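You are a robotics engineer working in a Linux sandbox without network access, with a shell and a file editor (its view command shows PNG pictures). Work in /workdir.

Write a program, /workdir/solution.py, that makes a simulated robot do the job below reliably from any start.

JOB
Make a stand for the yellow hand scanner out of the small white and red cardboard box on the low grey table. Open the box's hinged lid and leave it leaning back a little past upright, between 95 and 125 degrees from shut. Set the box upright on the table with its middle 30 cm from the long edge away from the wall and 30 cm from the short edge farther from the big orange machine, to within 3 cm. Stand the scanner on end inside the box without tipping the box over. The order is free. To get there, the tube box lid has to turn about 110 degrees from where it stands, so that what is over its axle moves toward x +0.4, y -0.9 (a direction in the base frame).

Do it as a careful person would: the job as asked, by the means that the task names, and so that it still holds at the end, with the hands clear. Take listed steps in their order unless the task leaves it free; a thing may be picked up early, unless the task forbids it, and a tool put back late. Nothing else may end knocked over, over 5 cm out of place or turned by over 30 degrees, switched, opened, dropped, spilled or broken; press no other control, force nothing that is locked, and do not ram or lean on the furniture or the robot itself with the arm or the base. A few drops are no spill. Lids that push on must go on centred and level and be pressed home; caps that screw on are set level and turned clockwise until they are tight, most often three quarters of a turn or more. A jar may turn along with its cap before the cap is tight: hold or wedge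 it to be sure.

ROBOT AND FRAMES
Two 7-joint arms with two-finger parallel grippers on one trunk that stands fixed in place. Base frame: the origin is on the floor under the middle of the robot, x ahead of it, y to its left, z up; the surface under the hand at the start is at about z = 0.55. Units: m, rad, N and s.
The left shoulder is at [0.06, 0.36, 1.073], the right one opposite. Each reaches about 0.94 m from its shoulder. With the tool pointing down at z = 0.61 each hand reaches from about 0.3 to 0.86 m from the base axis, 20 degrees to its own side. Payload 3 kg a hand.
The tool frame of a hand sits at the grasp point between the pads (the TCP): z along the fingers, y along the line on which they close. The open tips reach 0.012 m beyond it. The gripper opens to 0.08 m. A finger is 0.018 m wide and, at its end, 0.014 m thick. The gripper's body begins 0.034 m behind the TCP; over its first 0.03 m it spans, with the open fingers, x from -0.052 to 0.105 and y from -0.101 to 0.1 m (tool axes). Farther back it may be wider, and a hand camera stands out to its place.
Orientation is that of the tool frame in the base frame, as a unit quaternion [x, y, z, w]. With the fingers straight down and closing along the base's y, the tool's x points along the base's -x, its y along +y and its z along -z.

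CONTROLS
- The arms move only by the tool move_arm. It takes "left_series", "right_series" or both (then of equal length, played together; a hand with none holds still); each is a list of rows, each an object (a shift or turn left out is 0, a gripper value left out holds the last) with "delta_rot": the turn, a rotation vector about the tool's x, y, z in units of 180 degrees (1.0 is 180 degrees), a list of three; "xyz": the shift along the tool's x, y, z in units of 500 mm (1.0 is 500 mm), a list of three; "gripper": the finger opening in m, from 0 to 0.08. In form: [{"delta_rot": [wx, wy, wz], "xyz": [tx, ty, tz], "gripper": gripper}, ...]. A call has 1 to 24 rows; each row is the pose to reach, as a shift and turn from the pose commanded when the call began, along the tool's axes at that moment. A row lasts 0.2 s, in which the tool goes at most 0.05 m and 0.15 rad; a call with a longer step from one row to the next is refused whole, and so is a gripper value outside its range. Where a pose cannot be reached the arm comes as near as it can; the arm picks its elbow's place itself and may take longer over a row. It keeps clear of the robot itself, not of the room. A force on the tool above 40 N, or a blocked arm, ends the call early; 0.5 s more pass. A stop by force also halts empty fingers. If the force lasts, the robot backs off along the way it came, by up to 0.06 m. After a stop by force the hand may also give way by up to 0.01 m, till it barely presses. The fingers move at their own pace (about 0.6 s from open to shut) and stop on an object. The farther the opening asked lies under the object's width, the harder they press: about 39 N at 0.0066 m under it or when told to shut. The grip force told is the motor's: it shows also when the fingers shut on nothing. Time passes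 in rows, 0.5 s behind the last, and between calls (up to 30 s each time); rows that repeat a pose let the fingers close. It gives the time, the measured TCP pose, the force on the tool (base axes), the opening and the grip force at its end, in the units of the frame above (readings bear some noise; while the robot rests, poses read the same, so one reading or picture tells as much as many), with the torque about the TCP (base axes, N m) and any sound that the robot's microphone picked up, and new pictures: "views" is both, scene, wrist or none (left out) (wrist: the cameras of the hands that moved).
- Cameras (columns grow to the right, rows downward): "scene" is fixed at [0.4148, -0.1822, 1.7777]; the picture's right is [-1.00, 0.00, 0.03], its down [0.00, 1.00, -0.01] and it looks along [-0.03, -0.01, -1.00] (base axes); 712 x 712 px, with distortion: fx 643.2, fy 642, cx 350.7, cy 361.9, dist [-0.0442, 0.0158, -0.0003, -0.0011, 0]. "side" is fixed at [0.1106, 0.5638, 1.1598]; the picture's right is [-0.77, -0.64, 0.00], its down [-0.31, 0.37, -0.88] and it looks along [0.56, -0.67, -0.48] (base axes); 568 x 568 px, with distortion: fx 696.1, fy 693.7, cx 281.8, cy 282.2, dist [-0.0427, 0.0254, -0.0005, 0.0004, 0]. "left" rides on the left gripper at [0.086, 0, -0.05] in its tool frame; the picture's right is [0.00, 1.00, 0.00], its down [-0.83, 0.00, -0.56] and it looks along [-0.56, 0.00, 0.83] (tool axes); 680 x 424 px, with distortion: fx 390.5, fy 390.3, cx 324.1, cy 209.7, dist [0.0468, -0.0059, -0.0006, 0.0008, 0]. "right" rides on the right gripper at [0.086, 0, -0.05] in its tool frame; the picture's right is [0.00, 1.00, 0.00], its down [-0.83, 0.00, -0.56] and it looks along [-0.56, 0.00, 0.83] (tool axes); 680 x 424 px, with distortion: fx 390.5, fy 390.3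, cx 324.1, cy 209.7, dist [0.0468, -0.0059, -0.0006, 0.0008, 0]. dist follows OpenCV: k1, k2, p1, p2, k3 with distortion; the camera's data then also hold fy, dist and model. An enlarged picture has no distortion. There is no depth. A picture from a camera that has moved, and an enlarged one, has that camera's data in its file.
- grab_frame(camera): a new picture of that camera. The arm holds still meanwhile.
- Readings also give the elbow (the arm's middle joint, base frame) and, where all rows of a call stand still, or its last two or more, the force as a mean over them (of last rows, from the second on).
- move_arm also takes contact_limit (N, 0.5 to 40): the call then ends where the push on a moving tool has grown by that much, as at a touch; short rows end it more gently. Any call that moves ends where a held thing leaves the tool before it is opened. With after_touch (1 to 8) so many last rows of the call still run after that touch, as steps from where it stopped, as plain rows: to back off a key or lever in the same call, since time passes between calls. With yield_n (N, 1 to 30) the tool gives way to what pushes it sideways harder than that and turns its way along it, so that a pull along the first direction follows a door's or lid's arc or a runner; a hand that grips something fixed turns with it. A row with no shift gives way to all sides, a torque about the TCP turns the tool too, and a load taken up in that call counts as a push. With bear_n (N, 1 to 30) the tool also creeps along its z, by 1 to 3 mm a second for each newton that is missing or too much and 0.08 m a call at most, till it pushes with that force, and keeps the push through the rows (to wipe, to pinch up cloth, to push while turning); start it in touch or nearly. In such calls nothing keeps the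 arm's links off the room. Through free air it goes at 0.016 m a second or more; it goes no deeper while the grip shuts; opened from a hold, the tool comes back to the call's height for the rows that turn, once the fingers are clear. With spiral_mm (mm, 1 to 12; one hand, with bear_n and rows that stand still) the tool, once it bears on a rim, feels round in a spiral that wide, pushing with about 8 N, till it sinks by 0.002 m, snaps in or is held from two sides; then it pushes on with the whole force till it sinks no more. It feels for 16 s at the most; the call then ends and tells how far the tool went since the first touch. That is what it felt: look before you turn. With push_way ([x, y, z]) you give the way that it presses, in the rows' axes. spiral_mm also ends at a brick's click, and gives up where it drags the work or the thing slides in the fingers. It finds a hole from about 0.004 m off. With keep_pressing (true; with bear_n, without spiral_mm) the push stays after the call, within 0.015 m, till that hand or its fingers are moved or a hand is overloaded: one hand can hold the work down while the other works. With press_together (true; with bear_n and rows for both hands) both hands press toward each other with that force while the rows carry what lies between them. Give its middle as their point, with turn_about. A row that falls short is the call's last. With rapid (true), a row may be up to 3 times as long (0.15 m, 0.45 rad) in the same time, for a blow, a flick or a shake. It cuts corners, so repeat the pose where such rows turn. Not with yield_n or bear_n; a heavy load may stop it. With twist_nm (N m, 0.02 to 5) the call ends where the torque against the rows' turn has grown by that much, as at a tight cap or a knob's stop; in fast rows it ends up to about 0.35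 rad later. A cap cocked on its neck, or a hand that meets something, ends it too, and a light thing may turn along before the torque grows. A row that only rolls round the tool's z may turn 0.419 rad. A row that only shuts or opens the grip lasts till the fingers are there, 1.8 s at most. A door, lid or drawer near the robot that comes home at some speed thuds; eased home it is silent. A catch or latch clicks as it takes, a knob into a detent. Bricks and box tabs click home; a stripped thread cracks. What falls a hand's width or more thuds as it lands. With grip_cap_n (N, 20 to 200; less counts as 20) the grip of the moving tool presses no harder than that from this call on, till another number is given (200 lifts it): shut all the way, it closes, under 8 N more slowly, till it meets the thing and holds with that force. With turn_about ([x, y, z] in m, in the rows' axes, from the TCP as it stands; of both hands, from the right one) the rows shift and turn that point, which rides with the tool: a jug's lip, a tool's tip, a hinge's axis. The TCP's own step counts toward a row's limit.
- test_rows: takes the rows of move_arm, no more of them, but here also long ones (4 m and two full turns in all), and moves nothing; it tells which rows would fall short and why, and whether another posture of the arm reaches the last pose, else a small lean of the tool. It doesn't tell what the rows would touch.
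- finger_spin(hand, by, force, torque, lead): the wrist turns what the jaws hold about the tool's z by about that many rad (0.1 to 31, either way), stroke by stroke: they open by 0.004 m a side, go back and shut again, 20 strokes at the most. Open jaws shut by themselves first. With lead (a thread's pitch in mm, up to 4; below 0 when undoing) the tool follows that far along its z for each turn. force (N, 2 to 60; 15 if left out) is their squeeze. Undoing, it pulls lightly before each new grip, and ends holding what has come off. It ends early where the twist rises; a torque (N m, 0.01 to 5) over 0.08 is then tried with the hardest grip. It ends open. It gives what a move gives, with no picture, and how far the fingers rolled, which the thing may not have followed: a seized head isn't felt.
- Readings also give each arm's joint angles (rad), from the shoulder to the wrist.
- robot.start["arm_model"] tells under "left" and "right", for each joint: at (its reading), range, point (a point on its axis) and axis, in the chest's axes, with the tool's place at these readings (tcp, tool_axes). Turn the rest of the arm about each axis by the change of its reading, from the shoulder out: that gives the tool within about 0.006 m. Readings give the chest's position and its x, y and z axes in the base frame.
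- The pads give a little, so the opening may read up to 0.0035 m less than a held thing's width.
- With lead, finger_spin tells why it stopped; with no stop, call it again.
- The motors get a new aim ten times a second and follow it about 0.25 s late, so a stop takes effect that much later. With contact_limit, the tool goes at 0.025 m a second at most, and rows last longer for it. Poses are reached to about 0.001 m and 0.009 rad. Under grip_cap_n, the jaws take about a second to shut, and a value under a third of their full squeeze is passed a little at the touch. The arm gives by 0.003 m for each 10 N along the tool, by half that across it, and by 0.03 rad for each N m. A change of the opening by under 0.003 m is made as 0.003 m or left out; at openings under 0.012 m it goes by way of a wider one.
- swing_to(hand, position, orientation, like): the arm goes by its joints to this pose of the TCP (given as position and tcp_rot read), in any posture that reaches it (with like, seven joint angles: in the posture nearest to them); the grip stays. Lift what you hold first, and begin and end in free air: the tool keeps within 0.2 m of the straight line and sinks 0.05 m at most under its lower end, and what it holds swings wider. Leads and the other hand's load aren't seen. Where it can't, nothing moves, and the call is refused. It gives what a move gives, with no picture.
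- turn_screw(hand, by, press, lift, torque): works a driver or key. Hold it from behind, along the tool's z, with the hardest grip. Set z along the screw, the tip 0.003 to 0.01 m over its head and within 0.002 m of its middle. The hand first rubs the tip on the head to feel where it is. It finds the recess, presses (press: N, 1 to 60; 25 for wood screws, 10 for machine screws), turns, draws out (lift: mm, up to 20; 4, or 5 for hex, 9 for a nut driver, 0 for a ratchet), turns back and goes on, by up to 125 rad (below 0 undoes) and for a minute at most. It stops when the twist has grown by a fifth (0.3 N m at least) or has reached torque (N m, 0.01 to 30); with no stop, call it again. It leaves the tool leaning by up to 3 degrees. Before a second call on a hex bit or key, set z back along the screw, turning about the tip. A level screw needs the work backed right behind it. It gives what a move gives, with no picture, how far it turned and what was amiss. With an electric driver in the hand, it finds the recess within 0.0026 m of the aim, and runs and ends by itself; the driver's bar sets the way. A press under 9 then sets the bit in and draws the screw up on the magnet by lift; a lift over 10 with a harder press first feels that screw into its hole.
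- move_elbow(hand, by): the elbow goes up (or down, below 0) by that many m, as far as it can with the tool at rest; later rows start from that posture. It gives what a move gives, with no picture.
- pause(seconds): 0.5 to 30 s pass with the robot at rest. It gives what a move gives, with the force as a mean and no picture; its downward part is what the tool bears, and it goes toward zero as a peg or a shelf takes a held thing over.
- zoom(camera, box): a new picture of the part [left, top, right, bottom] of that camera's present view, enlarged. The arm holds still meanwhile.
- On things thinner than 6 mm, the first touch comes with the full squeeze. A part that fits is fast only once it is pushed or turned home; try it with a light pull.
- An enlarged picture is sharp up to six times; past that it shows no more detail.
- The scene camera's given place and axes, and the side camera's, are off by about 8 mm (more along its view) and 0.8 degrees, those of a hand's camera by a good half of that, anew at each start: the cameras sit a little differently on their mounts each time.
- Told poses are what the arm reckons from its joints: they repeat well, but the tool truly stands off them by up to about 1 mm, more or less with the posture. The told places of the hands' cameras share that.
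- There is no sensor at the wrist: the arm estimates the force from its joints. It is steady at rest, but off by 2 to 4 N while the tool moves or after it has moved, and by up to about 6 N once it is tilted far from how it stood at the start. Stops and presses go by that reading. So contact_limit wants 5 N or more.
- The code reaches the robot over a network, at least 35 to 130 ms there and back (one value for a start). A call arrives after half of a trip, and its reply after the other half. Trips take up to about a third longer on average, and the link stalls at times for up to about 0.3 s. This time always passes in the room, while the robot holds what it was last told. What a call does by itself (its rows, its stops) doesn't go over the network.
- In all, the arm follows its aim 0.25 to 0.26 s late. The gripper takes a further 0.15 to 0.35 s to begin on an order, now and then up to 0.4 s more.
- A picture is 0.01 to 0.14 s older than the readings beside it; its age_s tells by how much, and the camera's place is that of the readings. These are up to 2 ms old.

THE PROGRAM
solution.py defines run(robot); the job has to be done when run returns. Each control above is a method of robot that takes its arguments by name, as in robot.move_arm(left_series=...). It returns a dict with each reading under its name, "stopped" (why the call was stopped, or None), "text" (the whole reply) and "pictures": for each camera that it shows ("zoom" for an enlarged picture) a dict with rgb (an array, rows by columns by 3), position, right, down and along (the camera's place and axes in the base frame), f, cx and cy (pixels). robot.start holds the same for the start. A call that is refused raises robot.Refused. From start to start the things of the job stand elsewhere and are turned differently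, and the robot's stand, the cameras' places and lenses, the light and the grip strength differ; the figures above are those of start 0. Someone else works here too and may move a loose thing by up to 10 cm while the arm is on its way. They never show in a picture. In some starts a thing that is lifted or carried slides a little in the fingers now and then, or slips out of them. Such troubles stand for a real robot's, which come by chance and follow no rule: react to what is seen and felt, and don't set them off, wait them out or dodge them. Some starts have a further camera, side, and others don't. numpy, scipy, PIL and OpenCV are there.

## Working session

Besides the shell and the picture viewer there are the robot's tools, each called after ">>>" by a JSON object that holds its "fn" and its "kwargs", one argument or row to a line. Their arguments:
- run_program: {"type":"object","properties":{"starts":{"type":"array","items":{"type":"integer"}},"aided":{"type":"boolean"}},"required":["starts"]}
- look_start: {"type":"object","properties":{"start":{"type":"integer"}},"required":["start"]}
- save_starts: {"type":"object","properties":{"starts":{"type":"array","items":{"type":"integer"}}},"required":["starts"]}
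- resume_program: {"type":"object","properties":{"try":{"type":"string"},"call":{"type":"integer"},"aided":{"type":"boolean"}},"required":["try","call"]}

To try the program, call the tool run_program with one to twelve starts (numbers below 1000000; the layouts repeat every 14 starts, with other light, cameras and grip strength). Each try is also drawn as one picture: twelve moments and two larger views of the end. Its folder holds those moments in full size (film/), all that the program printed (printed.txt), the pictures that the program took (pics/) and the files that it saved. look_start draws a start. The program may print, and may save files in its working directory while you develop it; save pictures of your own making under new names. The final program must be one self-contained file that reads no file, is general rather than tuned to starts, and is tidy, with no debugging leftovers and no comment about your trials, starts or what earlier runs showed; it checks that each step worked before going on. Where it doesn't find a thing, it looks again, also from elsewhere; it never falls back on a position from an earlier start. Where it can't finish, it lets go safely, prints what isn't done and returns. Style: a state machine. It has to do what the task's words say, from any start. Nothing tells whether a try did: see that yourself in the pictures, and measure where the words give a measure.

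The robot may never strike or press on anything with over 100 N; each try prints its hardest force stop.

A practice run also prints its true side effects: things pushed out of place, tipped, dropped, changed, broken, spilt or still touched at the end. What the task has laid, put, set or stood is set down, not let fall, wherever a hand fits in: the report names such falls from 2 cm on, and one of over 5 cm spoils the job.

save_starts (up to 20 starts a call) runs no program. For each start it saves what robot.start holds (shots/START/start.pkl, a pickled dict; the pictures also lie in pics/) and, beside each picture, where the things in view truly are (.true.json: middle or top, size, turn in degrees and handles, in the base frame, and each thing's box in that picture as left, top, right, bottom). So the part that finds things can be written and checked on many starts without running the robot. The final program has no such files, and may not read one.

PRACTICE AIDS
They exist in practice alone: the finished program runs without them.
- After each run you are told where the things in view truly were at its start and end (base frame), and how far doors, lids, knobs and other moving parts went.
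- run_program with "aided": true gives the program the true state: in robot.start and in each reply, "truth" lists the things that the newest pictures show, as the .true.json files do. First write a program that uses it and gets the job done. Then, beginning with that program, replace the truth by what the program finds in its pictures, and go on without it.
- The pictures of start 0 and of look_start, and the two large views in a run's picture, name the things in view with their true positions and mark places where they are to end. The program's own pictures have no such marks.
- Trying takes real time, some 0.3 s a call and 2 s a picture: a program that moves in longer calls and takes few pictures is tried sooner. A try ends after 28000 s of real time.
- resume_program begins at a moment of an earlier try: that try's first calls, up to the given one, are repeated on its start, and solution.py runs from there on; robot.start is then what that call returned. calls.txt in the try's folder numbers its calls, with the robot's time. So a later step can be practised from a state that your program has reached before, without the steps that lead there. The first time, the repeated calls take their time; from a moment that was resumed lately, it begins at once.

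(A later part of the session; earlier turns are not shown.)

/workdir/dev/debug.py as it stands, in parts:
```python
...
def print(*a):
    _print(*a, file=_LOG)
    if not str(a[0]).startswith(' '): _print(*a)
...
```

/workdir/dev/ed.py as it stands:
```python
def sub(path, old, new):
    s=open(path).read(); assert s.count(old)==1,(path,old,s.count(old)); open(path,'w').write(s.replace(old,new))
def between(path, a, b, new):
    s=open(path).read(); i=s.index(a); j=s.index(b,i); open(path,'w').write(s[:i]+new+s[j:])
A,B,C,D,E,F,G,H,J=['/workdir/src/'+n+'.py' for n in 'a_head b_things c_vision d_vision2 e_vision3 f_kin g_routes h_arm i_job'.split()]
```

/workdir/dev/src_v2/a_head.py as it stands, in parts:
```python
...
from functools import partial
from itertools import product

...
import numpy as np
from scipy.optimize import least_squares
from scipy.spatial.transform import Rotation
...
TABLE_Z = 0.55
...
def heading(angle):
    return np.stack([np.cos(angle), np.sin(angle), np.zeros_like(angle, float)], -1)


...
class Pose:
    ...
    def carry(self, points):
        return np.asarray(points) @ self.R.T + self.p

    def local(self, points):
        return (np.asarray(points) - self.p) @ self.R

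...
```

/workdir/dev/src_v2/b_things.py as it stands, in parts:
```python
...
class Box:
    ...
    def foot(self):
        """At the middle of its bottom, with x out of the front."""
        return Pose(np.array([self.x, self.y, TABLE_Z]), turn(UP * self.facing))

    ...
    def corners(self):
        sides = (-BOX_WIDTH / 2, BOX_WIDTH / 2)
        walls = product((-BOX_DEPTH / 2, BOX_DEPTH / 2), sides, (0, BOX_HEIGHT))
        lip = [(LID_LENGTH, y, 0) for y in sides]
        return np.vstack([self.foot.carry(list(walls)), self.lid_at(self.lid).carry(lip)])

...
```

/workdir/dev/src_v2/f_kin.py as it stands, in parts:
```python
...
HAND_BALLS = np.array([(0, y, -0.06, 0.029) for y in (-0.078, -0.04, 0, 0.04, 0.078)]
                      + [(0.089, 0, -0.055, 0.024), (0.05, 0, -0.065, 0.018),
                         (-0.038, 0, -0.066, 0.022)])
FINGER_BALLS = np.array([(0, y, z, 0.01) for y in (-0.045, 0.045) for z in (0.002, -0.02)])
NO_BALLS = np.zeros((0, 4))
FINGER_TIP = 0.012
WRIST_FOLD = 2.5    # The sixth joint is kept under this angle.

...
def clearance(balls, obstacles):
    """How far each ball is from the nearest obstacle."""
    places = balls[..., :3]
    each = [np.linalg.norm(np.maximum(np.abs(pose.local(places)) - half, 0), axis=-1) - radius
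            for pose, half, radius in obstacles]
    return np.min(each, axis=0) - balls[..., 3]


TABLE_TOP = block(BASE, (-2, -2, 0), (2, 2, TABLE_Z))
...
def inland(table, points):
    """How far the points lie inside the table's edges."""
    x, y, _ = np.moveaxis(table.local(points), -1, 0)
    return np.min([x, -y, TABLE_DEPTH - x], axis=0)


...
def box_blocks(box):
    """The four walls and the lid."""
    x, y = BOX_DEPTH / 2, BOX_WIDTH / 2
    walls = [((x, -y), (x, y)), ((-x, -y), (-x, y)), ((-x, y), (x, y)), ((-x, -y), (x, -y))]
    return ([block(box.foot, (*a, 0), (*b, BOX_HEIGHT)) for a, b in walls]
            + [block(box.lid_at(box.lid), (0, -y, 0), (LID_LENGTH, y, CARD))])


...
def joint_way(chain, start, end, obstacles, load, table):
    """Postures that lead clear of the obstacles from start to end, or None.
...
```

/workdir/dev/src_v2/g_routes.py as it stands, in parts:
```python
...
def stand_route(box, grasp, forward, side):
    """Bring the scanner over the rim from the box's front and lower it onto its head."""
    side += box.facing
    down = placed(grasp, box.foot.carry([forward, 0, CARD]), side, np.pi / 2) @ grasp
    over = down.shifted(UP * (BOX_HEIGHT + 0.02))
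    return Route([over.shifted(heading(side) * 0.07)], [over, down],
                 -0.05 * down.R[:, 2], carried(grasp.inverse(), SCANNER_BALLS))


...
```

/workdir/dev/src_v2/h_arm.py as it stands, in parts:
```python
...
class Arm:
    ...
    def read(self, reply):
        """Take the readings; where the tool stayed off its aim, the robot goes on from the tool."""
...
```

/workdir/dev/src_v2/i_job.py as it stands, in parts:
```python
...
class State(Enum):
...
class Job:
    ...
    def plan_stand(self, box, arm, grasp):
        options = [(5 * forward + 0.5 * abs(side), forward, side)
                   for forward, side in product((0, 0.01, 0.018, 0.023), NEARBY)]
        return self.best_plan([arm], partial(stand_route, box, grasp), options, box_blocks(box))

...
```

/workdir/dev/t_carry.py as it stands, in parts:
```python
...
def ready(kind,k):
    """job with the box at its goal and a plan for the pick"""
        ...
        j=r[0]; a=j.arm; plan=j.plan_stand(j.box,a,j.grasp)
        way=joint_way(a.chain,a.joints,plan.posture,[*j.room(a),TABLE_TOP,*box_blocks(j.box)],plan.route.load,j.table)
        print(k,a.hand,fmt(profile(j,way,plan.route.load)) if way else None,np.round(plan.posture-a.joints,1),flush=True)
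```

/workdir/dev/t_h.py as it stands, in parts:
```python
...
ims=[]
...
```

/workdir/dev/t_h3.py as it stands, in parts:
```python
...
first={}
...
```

```bash
cd /workdir && sed -i "s|^exec(open('dev/t_sim.py').*|exec(open('dev/t_sim.py').read().split('\\\\nif __name__')[0])|" dev/t_carry.py && head -4 dev/t_carry.py && OMP_NUM_THREADS=1 python3 dev/t_carry.py plain 'range(14)'
```

```text
import sys, time, pickle, os; sys.path.insert(0,'dev')
import numpy as np
exec(open('dev/t_sim.py').read().split('\nif __name__')[0])
def track(chain,q,poses):
0 left n=4 hmean=0.061 hmax=0.114 hmin=0.035 inl=0.134 inl0=0.134 margin=0.086 dbox=0.070 hop=0.086 dq=2.471 [-0.3 -0.   0.4 -0.3 -1.   0.4 -2.5]
1 left n=4 hmean=0.037 hmax=0.115 hmin=0.016 inl=0.054 inl0=0.060 margin=0.022 dbox=0.080 hop=0.110 dq=1.673 [-0.4 -0.1  0.3  0.   1.7  0.5 -1.6]
2 left n=6 hmean=0.087 hmax=0.116 hmin=0.035 inl=0.076 inl0=0.076 margin=0.041 dbox=0.080 hop=0.068 dq=3.344 [-0.2 -0.   0.4 -0.2  3.3  0.6 -1.4]
3 left n=5 hmean=0.483 hmax=0.969 hmin=0.035 inl=0.041 inl0=0.041 margin=-0.765 dbox=0.032 hop=0.478 dq=2.158 [-1.4 -0.3  0.8  0.4  0.8 -0.1 -2.2]
4 left n=4 hmean=0.055 hmax=0.115 hmin=0.035 inl=0.060 inl0=0.067 margin=0.020 dbox=0.080 hop=0.135 dq=2.778 [-0.2 -0.1 -0.  -0.4  2.8 -0.  -2.3]
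5 left n=4 hmean=0.115 hmax=0.217 hmin=0.032 inl=0.058 inl0=0.058 margin=-0.123 dbox=0.070 hop=0.240 dq=1.311 [-1.3 -0.2  1.  -0.4  0.9  0.3 -1.3]
6 right n=4 hmean=0.387 hmax=0.772 hmin=0.035 inl=0.113 inl0=0.113 margin=-0.587 dbox=0.078 hop=0.508 dq=2.210 [-1.3 -0.7  0.6  0.7  1.4  0.1 -2.2]
7 left n=4 hmean=0.052 hmax=0.114 hmin=0.035 inl=0.085 inl0=0.093 margin=0.046 dbox=0.088 hop=0.097 dq=2.677 [-0.6 -0.1  0.4  0.1  2.7  0.6 -2.4]
8 left n=4 hmean=0.043 hmax=0.114 hmin=0.023 inl=0.060 inl0=0.060 margin=0.025 dbox=0.070 hop=0.113 dq=2.456 [-0.5 -0.1  0.6 -0.   0.8 -0.3 -2.5]
9 right n=6 hmean=0.065 hmax=0.114 hmin=0.035 inl=0.082 inl0=0.082 margin=0.047 dbox=0.087 hop=0.133 dq=3.665 [-1.3 -0.3  0.5  0.3  3.7  1.  -2.5]
10 left n=4 hmean=0.047 hmax=0.114 hmin=0.028 inl=0.114 inl0=0.130 margin=0.086 dbox=0.070 hop=0.099 dq=2.391 [-0.2 -0.2  0.4 -0.  -0.1 -0.3 -2.4]
11 left n=4 hmean=0.046 hmax=0.115 hmin=0.028 inl=0.071 inl0=0.072 margin=0.035 dbox=0.088 hop=0.083 dq=2.155 [-0.2 -0.4  0.1  0.6  1.9  0.3 -2.2]
12 left n=4 hmean=0.049 hmax=0.114 hmin=0.035 inl=0.040 inl0=0.050 margin=-0.002 dbox=0.070 hop=0.139 dq=2.202 [-0.1 -0.  -0.1 -0.4  1.6  0.2 -2.2]
13 right n=6 hmean=0.102 hmax=0.147 hmin=0.035 inl=0.117 inl0=0.157 margin=-0.029 dbox=0.063 hop=0.132 dq=3.753 [-0.3 -0.7 -0.6  0.5  3.8  0.2 -2.5]
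```

```bash
cd /workdir && cmp solution.py dev/final_v2.py && echo "solution.py is the tested v2" && diff -r src dev/src_v2 && echo "src unchanged" && ls dev/t_carry.py && grep -n "raised(\|joint_way\|\.begin(\|\.travel(" src/*.py
```

```text
solution.py is the tested v2
src unchanged
dev/t_carry.py
src/f_kin.py:172:def raised(pose, load=NO_BALLS):
src/f_kin.py:180:    return [pose.shifted(away), raised(pose.shifted(away))]
src/f_kin.py:232:def joint_way(chain, start, end, obstacles, load, table):
src/g_routes.py:28:    return raised(Pose(place, axes))
src/g_routes.py:50:    return Route([raised(approach[0]), *approach], [at(a, np.interp(a, *LID_ARC)) for a in angles],
src/g_routes.py:58:    return Route([raised(hover), hover, press], [press.shifted(place - box.foot.p)],
src/g_routes.py:67:    return Route([raised(low[0]), low[0].shifted(UP * 0.035), low[0]],
src/g_routes.py:88:    return Route([raised(hover), hover, pick], [lifted],
src/g_routes.py:111:    return Route([raised(down, load)], [down], -0.03 * down.R[:, 2], load)
src/i_job.py:93:        way = joint_way(arm.chain, arm.joints, posture, obstacles, load, self.table)
src/i_job.py:100:        self.travel(plan.route.approach[0], plan.posture, **how)
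src/i_job.py:115:            self.travel(self.arm.home, self.arm.home_joints)
src/i_job.py:142:        self.begin(plan)
src/i_job.py:450:        self.begin(self.plan)
src/i_job.py:465:        self.begin(self.plan)
src/i_job.py:480:        self.begin(self.plan)
src/i_job.py:499:        self.begin(self.plan)
src/i_job.py:523:        self.begin(plan, things=[TABLE_TOP, *box_blocks(self.box)], load=route.load)
src/i_job.py:542:        require(arm.follow([raised(arm.aim, route.load)], 0.02), "the scanner did not come up")
src/i_job.py:543:        self.begin(plan, load=route.load)
```

```bash
cd /workdir && python3 - <<'EOF'
import sys; sys.path.insert(0,'dev')
from ed import *
s=open(F).read(); i=s.index('def joint_way(')
s=s[:i]+'''def between(way, count):
    """That many evenly numbered postures along the way, from its first to its last."""
    marks = np.linspace(0, len(way) - 1, count)
    return np.column_stack([np.interp(marks, np.arange(len(way)), joint) for joint in way.T])


def is_clear(chain, way, obstacles, load):
    """Does the way keep 2 cm from each obstacle, or as far as its ends do?"""
    balls = chain.balls(between(way, 49), np.vstack([HAND_BALLS, FINGER_BALLS, load]))
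    room = np.array([clearance(balls, [obstacle]).min(1) for obstacle in obstacles])
    return np.all(room.min(1) > np.minimum(room[:, [0, -1]].min(1), 0.02) - 0.004)


def clear_ways(chain, start, end, obstacles, load=NO_BALLS):
    """Clear ways by the joints, each over one posture in between; the more direct ones first."""
    for spread in np.linspace(0, 0.7, 200):
        via = np.clip((start + end) / 2 + spread * chain.random.normal(size=7),
                      chain.low + 0.1, chain.high - 0.1)
        way = np.array([start, via, end])
        if is_clear(chain, way, obstacles, load):
            yield way


def free_way(chain, start, end, obstacles):
    """The postures that take the empty hand to the end, or None."""
    way = next(clear_ways(chain, start, end, obstacles), None)
    if way is None:
        return None
    return [posture for a, b in zip(way, way[1:])
            for posture in np.linspace(a, b, int(np.abs(b - a).max() / 0.8) + 2)[1:]]


def carrying_way(chain, start, end, obstacles, load, table, box):
    """The postures that take the load to the end in short, slow steps, or None.

    In case it slips out of the fingers, it keeps low, off the table's edges and beside the box.
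    """
    on_tool = np.vstack([HAND_BALLS, FINGER_BALLS, load])
    blend = between(np.eye(CARRY_STEPS + 1), 3 * CARRY_STEPS + 1)
    nudges = 1e-4 * np.vstack([np.zeros(7), np.eye(7)])

    def harm(postures):
        balls = chain.balls(postures, on_tool)
        middle = balls[:, -len(load):, :3].mean(1)
        beside = np.linalg.norm((middle - box.foot.p)[:, :2], axis=1)
        return (np.sum((np.maximum(0.035 - clearance(balls, obstacles), 0) / 0.005) ** 2, axis=1)
                + (np.maximum(0.15 - inland(table, middle), 0) / 0.03) ** 2
                + (np.maximum(0.13 - beside, 0) / 0.02) ** 2
                + ((middle[:, 2] - TABLE_Z) / 0.05) ** 2)

    def whole(vias):
        return np.vstack([start, vias.reshape(-1, 7), end])

    def cost_and_slope(vias):
        way = whole(vias)
        harms = harm(((blend @ way)[:, None] + nudges).reshape(-1, 7)).reshape(-1, 8)
        slope = blend.T @ (harms[:, 1:] - harms[:, :1]) / 1e-4
        return (harms[:, 0].sum() + 100 * np.sum(np.diff(way, axis=0) ** 2),
                (slope[1:-1] - 200 * np.diff(way, 2, axis=0)).ravel())

    limits = list(zip(chain.low + 0.1, chain.high - 0.1)) * (CARRY_STEPS - 1)
    guesses = [between(way, CARRY_STEPS + 1)[1:-1].ravel() for way in
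               (np.array([start, end]), *islice(clear_ways(chain, start, end, obstacles, load), 2))]
    bent = [minimize(cost_and_slope, guess, jac=True, bounds=limits, options={"maxfun": 100}).x
            for guess in guesses]
    clear = [vias for vias in bent + guesses if is_clear(chain, whole(vias), obstacles, load)]
    if not clear:
        return None
    return list(whole(min(clear, key=lambda vias: cost_and_slope(vias)[0]))[1:])


'''
open(F,'w').write(s)
sub(F,"WRIST_FOLD = 2.5 ","CARRY_STEPS = 8\nWRIST_FOLD = 2.5 ")
sub(A,"from itertools import product","from itertools import islice, product")
sub(A,"import least_squares","import least_squares, minimize")
sub(G,"heading(side) * 0.07","heading(side) * 0.095")
sub(J,'''        way = joint_way(arm.chain, arm.joints, posture, obstacles, load, self.table)
''','''        ends = arm.chain, arm.joints, posture, obstacles
        way = carrying_way(*ends, load, self.table, self.box) if len(load) else free_way(*ends)
''')
sub('dev/t_carry.py',"way=joint_way(a.chain,a.joints,plan.posture,[*j.room(a),TABLE_TOP,*box_blocks(j.box)],plan.route.load,j.table)",
 "t=time.process_time(); way=carrying_way(a.chain,a.joints,plan.posture,[*j.room(a),TABLE_TOP,*box_blocks(j.box)],plan.route.load,j.table,j.box); t=time.process_time()-t")
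sub('dev/t_carry.py',"np.round(plan.posture-a.joints,1),flush","'%.1fs cost %.2f step %.2f'%(t,plan.cost,np.abs(np.diff([a.joints,*way],axis=0)).max() if way else 0),flush")
EOF
tail -c 300 dev/src_v2/f_kin.py | cat -A | tail -5; OMP_NUM_THREADS=1 python3 dev/t_carry.py plain 'range(14)'
```

```text
        return None$
    return [posture for a, b in ((start, best), (best, end))$
            for posture in np.linspace(a, b, int(np.abs(b - a).max() / 0.8) + 2)[1:]]$
$
$
0 left n=8 hmean=0.039 hmax=0.114 hmin=0.032 inl=0.134 inl0=0.134 margin=0.093 dbox=0.095 hop=0.136 dq=2.494 3.1s cost 0.27 step 0.41
1 left n=8 hmean=0.040 hmax=0.114 hmin=0.032 inl=0.060 inl0=0.060 margin=0.025 dbox=0.105 hop=0.106 dq=1.648 2.8s cost 0.25 step 0.29
2 left n=8 hmean=0.039 hmax=0.114 hmin=0.033 inl=0.076 inl0=0.076 margin=0.041 dbox=0.105 hop=0.109 dq=3.343 2.7s cost 0.38 step 0.49
3 left n=8 hmean=0.046 hmax=0.115 hmin=0.032 inl=0.041 inl0=0.041 margin=0.006 dbox=0.105 hop=0.129 dq=2.179 2.8s cost 0.34 step 0.34
4 left n=8 hmean=0.039 hmax=0.114 hmin=0.033 inl=0.067 inl0=0.067 margin=0.032 dbox=0.105 hop=0.115 dq=2.641 2.8s cost 0.37 step 0.40
5 left n=8 hmean=0.039 hmax=0.114 hmin=0.033 inl=0.058 inl0=0.058 margin=0.023 dbox=0.095 hop=0.114 dq=1.354 2.8s cost 0.23 step 0.23
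6 right n=8 hmean=0.039 hmax=0.115 hmin=0.033 inl=0.113 inl0=0.113 margin=0.078 dbox=0.105 hop=0.126 dq=2.226 3.0s cost 0.52 step 0.34
7 left n=8 hmean=0.039 hmax=0.115 hmin=0.033 inl=0.093 inl0=0.093 margin=0.058 dbox=0.113 hop=0.131 dq=2.658 2.9s cost 0.82 step 0.40
8 left n=8 hmean=0.039 hmax=0.114 hmin=0.033 inl=0.060 inl0=0.060 margin=0.025 dbox=0.095 hop=0.132 dq=2.494 3.0s cost 0.27 step 0.43
9 right n=8 hmean=0.039 hmax=0.114 hmin=0.032 inl=0.082 inl0=0.082 margin=0.047 dbox=0.113 hop=0.132 dq=3.637 3.1s cost 0.75 step 0.48
10 left n=8 hmean=0.039 hmax=0.114 hmin=0.032 inl=0.130 inl0=0.130 margin=0.093 dbox=0.095 hop=0.140 dq=3.054 3.1s cost 0.29 step 0.48
11 left n=8 hmean=0.039 hmax=0.114 hmin=0.033 inl=0.072 inl0=0.072 margin=0.037 dbox=0.113 hop=0.103 dq=2.158 3.0s cost 0.65 step 0.31
12 left n=8 hmean=0.039 hmax=0.114 hmin=0.033 inl=0.050 inl0=0.050 margin=0.015 dbox=0.095 hop=0.131 dq=2.210 2.9s cost 0.21 step 0.37
13 right n=8 hmean=0.039 hmax=0.115 hmin=0.033 inl=0.138 inl0=0.157 margin=0.104 dbox=0.105 hop=0.136 dq=3.706 3.0s cost 0.59 step 0.49
```

```bash
cd /workdir && cat > dev/t_carry_plot.py <<'EOF'
import sys; sys.path.insert(0,'dev')
exec(open('dev/t_carry.py').read().split('\nif __name__')[0])
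kind=sys.argv[1]; ims=[]
for k in eval(sys.argv[2]):
    r=ready(kind,k)
    if not r or r[1] is not State.STAND_SCANNER: continue
    j=r[0]; a=j.arm; plan=j.plan_stand(j.box,a,j.grasp); load=plan.route.load
    way=carrying_way(a.chain,a.joints,plan.posture,[*j.room(a),TABLE_TOP,*box_blocks(j.box)],load,j.table,j.box)
    im=np.full((330,330,3),255,np.uint8)
    px=lambda p:(np.array([-j.table.local(p)[...,1]+0.04,0.5-j.table.local(p)[...,0]]).T*600).astype(np.int32)
    cv2.polylines(im,[px(j.table.carry([[.6,0,0],[0,0,0],[0,-.86,0]]))],False,(0,0,0),2)
    cv2.polylines(im,[px(j.box.corners[[0,2,6,4]])],True,(0,0,255),2); cv2.line(im,*map(lambda p:tuple(map(int,p)),px(j.box.corners[8:])),(0,0,255),1)
    if way:
        Q=np.array([a.joints,*way]); b=a.chain.balls(Q,load)[:,-len(load):]
        d=a.chain.balls(between(Q,65),load)[:,-len(load):,:3].mean(1); cv2.polylines(im,[px(d)],False,(255,0,0),1)
        for x in b:
            p,q=px(np.array([x[0,:3],x[-2:,:3].mean(0)])); cv2.line(im,tuple(map(int,p)),tuple(map(int,q)),(0,180,220),2); cv2.circle(im,tuple(map(int,q)),4,(0,0,0),-1)
        print(k,'hop',np.round(100*np.linalg.norm(np.diff(b[...,:3].mean(1)[:,:2],axis=0),axis=1)),'h',np.round(100*((b[...,2]-b[...,3]).min(1)-TABLE_Z)))
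    cv2.putText(im,f"{k} {a.hand}",(40,15),0,0.5,(0,0,0),1); ims.append(im)
while len(ims)%5: ims.append(ims[0]*0)
cv2.imwrite('view/tracks.png',np.vstack([np.hstack(ims[k:k+5]) for k in range(0,len(ims),5)]))
EOF
OMP_NUM_THREADS=1 python3 dev/t_carry_plot.py plain 'range(14)'
```

```text
0 hop [ 6.  1.  1.  1.  1.  3.  5. 10.] h [ 3.  3.  3.  3.  3.  3.  3.  3. 11.]
1 hop [7. 2. 0. 0. 1. 1. 2. 6.] h [ 4.  4.  3.  3.  3.  3.  4.  3. 11.]
2 hop [10.  2.  0.  2.  0.  2.  1.  7.] h [ 3.  3.  3.  3.  3.  3.  4.  3. 11.]
3 hop [12.  7.  1.  1.  3.  3.  4.  8.] h [ 4.  7.  5.  4.  3.  3.  4.  3. 11.]
4 hop [8. 2. 1. 1. 3. 4. 4. 8.] h [ 4.  3.  3.  3.  3.  3.  3.  3. 11.]
5 hop [10.  2.  2.  3.  3.  2.  3.  7.] h [ 4.  4.  3.  3.  4.  4.  4.  3. 11.]
6 hop [3. 0. 1. 4. 6. 4. 4. 9.] h [ 4.  3.  3.  3.  3.  3.  4.  3. 11.]
7 hop [ 3.  3.  2.  1.  0.  1.  2. 10.] h [ 4.  3.  3.  3.  3.  3.  3.  3. 11.]
8 hop [10.  1.  0.  0.  1.  4.  5. 10.] h [ 4.  3.  3.  3.  3.  3.  3.  3. 11.]
9 hop [10.  1.  1.  4.  8.  4.  2. 10.] h [ 3.  3.  3.  3.  3.  3.  4.  3. 11.]
10 hop [ 1.  0.  0.  0.  0.  3.  5. 11.] h [ 4.  3.  3.  3.  3.  3.  4.  3. 11.]
11 hop [5. 1. 1. 2. 2. 1. 1. 6.] h [ 4.  4.  3.  3.  3.  3.  4.  3. 11.]
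12 hop [ 8.  0.  0.  1.  3.  4.  5. 10.] h [ 4.  3.  3.  3.  3.  3.  3.  3. 11.]
13 hop [ 5.  3.  3.  5.  2.  3.  2. 11.] h [ 4.  3.  3.  3.  3.  3.  3.  3. 11.]
```

View /workdir/view/tracks.png

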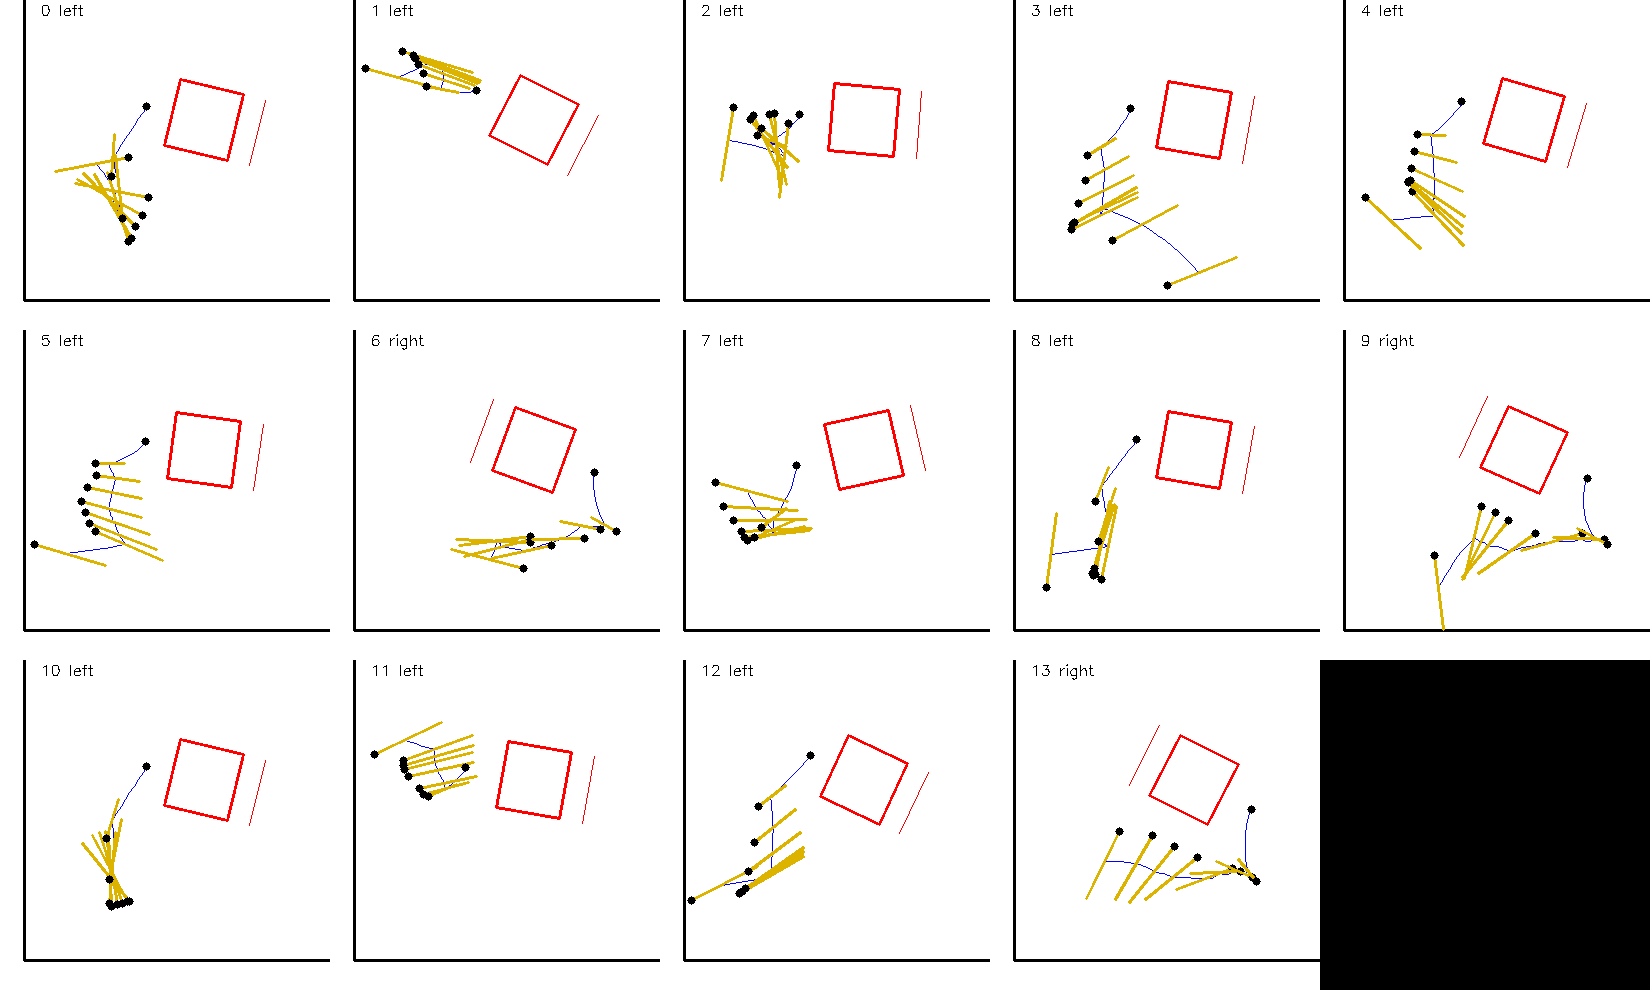

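```bash
cd /workdir && python3 - <<'EOF'
import sys; sys.path.insert(0,'dev')
from ed import *
sub(F,"CARRY_STEPS = 8\n","")
between(F,"def carrying_way(","    def harm(postures):",'''def carrying_way(chain, start, end, obstacles, load, table, box):
    """The postures that take the load to the end in short, slow steps, or None.

    In case it slips out of the fingers, it keeps low, off the table's edges and beside the box.
    """
    on_tool = np.vstack([HAND_BALLS, FINGER_BALLS, load])
    weights = np.array([600, 600, 600, 600, 100, 100, 100])  # The first joints move it farthest.
    steps = 2 + int(np.sqrt(weights @ (end - start) ** 2) / 5)
    blend = between(np.eye(steps + 1), 3 * steps + 1)
    nudges = 1e-4 * np.vstack([np.zeros(7), np.eye(7)])

''')
sub(F,"0.035 - clearance(balls, obstacles)","0.04 - clearance(balls, obstacles)")
sub(F,'''        return (harms[:, 0].sum() + 100 * np.sum(np.diff(way, axis=0) ** 2),
                (slope[1:-1] - 200 * np.diff(way, 2, axis=0)).ravel())''','''        return (harms[:, 0].sum() + np.sum(weights * np.diff(way, axis=0) ** 2),
                (slope[1:-1] - 2 * weights * np.diff(way, 2, axis=0)).ravel())''')
sub(F,"* (CARRY_STEPS - 1)","* (steps - 1)")
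sub(F,"between(way, CARRY_STEPS + 1)","between(way, steps + 1)")
EOF
OMP_NUM_THREADS=1 python3 dev/t_carry_plot.py plain 'range(14)' & (cd /workdir; OMP_NUM_THREADS=1 python3 dev/t_carry.py plain 'range(14)' > /tmp/c1.txt); wait; cat /tmp/c1.txt
```

```text
0 hop [3. 2. 1. 1. 3. 5. 7.] h [ 3.  4.  4.  4.  4.  4.  4. 11.]
1 hop [6. 2. 1. 1. 1. 2. 5.] h [ 4.  5.  4.  4.  4.  4.  4. 11.]
2 hop [7. 1. 2. 2. 1. 1. 1. 1. 5.] h [ 3.  4.  4.  4.  4.  4.  4.  4.  4. 11.]
3 hop [7. 5. 4. 3. 1. 1. 2. 3. 3. 3. 7.] h [ 4.  5.  7.  7.  6.  4.  4.  4.  4.  4.  4. 11.]
4 hop [6. 1. 2. 2. 2. 2. 3. 2. 7.] h [ 4.  4.  4.  4.  4.  4.  4.  4.  4. 11.]
5 hop [8. 1. 1. 2. 3. 3. 2. 2. 1. 6.] h [ 4.  4.  4.  4.  4.  4.  4.  4.  4.  4. 11.]
6 hop [3. 1. 0. 0. 1. 3. 3. 4. 3. 3. 2. 7.] h [ 4.  4.  4.  4.  4.  4.  4.  4.  4.  4.  4.  4. 11.]
7 hop [1. 2. 1. 1. 0. 0. 0. 1. 1. 7.] h [ 4.  4.  4.  4.  4.  4.  4.  4.  4.  4. 11.]
8 hop [7. 1. 0. 1. 2. 4. 5. 7.] h [ 4.  4.  4.  4.  4.  4.  4.  4. 11.]
9 hop [8. 3. 2. 4. 4. 2. 1. 1. 3. 2. 1. 1. 9.] h [ 3.  4.  4.  4.  4.  4.  4.  4.  4.  4.  4.  4.  4. 11.]
10 hop [1. 0. 0. 0. 2. 4. 5. 8.] h [ 4.  4.  4.  4.  4.  4.  4.  4. 11.]
11 hop [5. 1. 1. 2. 1. 0. 0. 5.] h [ 4.  4.  4.  4.  4.  4.  4.  4. 11.]
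12 hop [8. 1. 2. 4. 4. 4. 8.] h [ 4.  4.  4.  4.  4.  4.  4. 11.]
13 hop [4. 4. 5. 4. 3. 1. 2. 3. 2. 1. 1. 9.] h [ 4.  4.  4.  4.  4.  4.  4.  4.  4.  4.  4.  4. 11.]
0 left n=7 hmean=0.044 hmax=0.114 hmin=0.035 inl=0.134 inl0=0.134 margin=0.093 dbox=0.095 hop=0.106 dq=2.494 2.5s cost 0.27 step 0.42
1 left n=7 hmean=0.045 hmax=0.114 hmin=0.035 inl=0.060 inl0=0.060 margin=0.025 dbox=0.105 hop=0.097 dq=1.648 2.5s cost 0.25 step 0.32
2 left n=9 hmean=0.043 hmax=0.114 hmin=0.035 inl=0.076 inl0=0.076 margin=0.041 dbox=0.105 hop=0.096 dq=3.343 2.9s cost 0.38 step 0.45
3 left n=11 hmean=0.051 hmax=0.115 hmin=0.035 inl=0.041 inl0=0.041 margin=0.006 dbox=0.105 hop=0.103 dq=2.179 3.9s cost 0.34 step 0.27
4 left n=9 hmean=0.043 hmax=0.114 hmin=0.035 inl=0.067 inl0=0.067 margin=0.032 dbox=0.105 hop=0.103 dq=2.641 3.1s cost 0.37 step 0.39
5 left n=10 hmean=0.043 hmax=0.114 hmin=0.035 inl=0.058 inl0=0.058 margin=0.023 dbox=0.095 hop=0.101 dq=1.354 3.5s cost 0.23 step 0.19
6 right n=12 hmean=0.042 hmax=0.115 hmin=0.035 inl=0.113 inl0=0.113 margin=0.078 dbox=0.105 hop=0.107 dq=2.226 4.2s cost 0.52 step 0.29
7 left n=10 hmean=0.043 hmax=0.115 hmin=0.035 inl=0.093 inl0=0.093 margin=0.057 dbox=0.113 hop=0.110 dq=2.658 3.4s cost 0.82 step 0.34
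8 left n=8 hmean=0.044 hmax=0.114 hmin=0.035 inl=0.060 inl0=0.060 margin=0.025 dbox=0.095 hop=0.108 dq=2.494 2.9s cost 0.27 step 0.41
9 right n=13 hmean=0.042 hmax=0.114 hmin=0.035 inl=0.082 inl0=0.082 margin=0.047 dbox=0.113 hop=0.120 dq=3.637 4.7s cost 0.75 step 0.31
10 left n=8 hmean=0.044 hmax=0.114 hmin=0.035 inl=0.130 inl0=0.130 margin=0.091 dbox=0.095 hop=0.112 dq=3.054 2.7s cost 0.29 step 0.45
11 left n=8 hmean=0.044 hmax=0.114 hmin=0.035 inl=0.072 inl0=0.072 margin=0.037 dbox=0.113 hop=0.092 dq=2.158 2.9s cost 0.65 step 0.31
12 left n=7 hmean=0.044 hmax=0.114 hmin=0.035 inl=0.050 inl0=0.050 margin=0.015 dbox=0.095 hop=0.118 dq=2.210 2.4s cost 0.21 step 0.39
13 right n=12 hmean=0.042 hmax=0.115 hmin=0.035 inl=0.131 inl0=0.157 margin=0.092 dbox=0.105 hop=0.122 dq=3.706 4.4s cost 0.59 step 0.34
```

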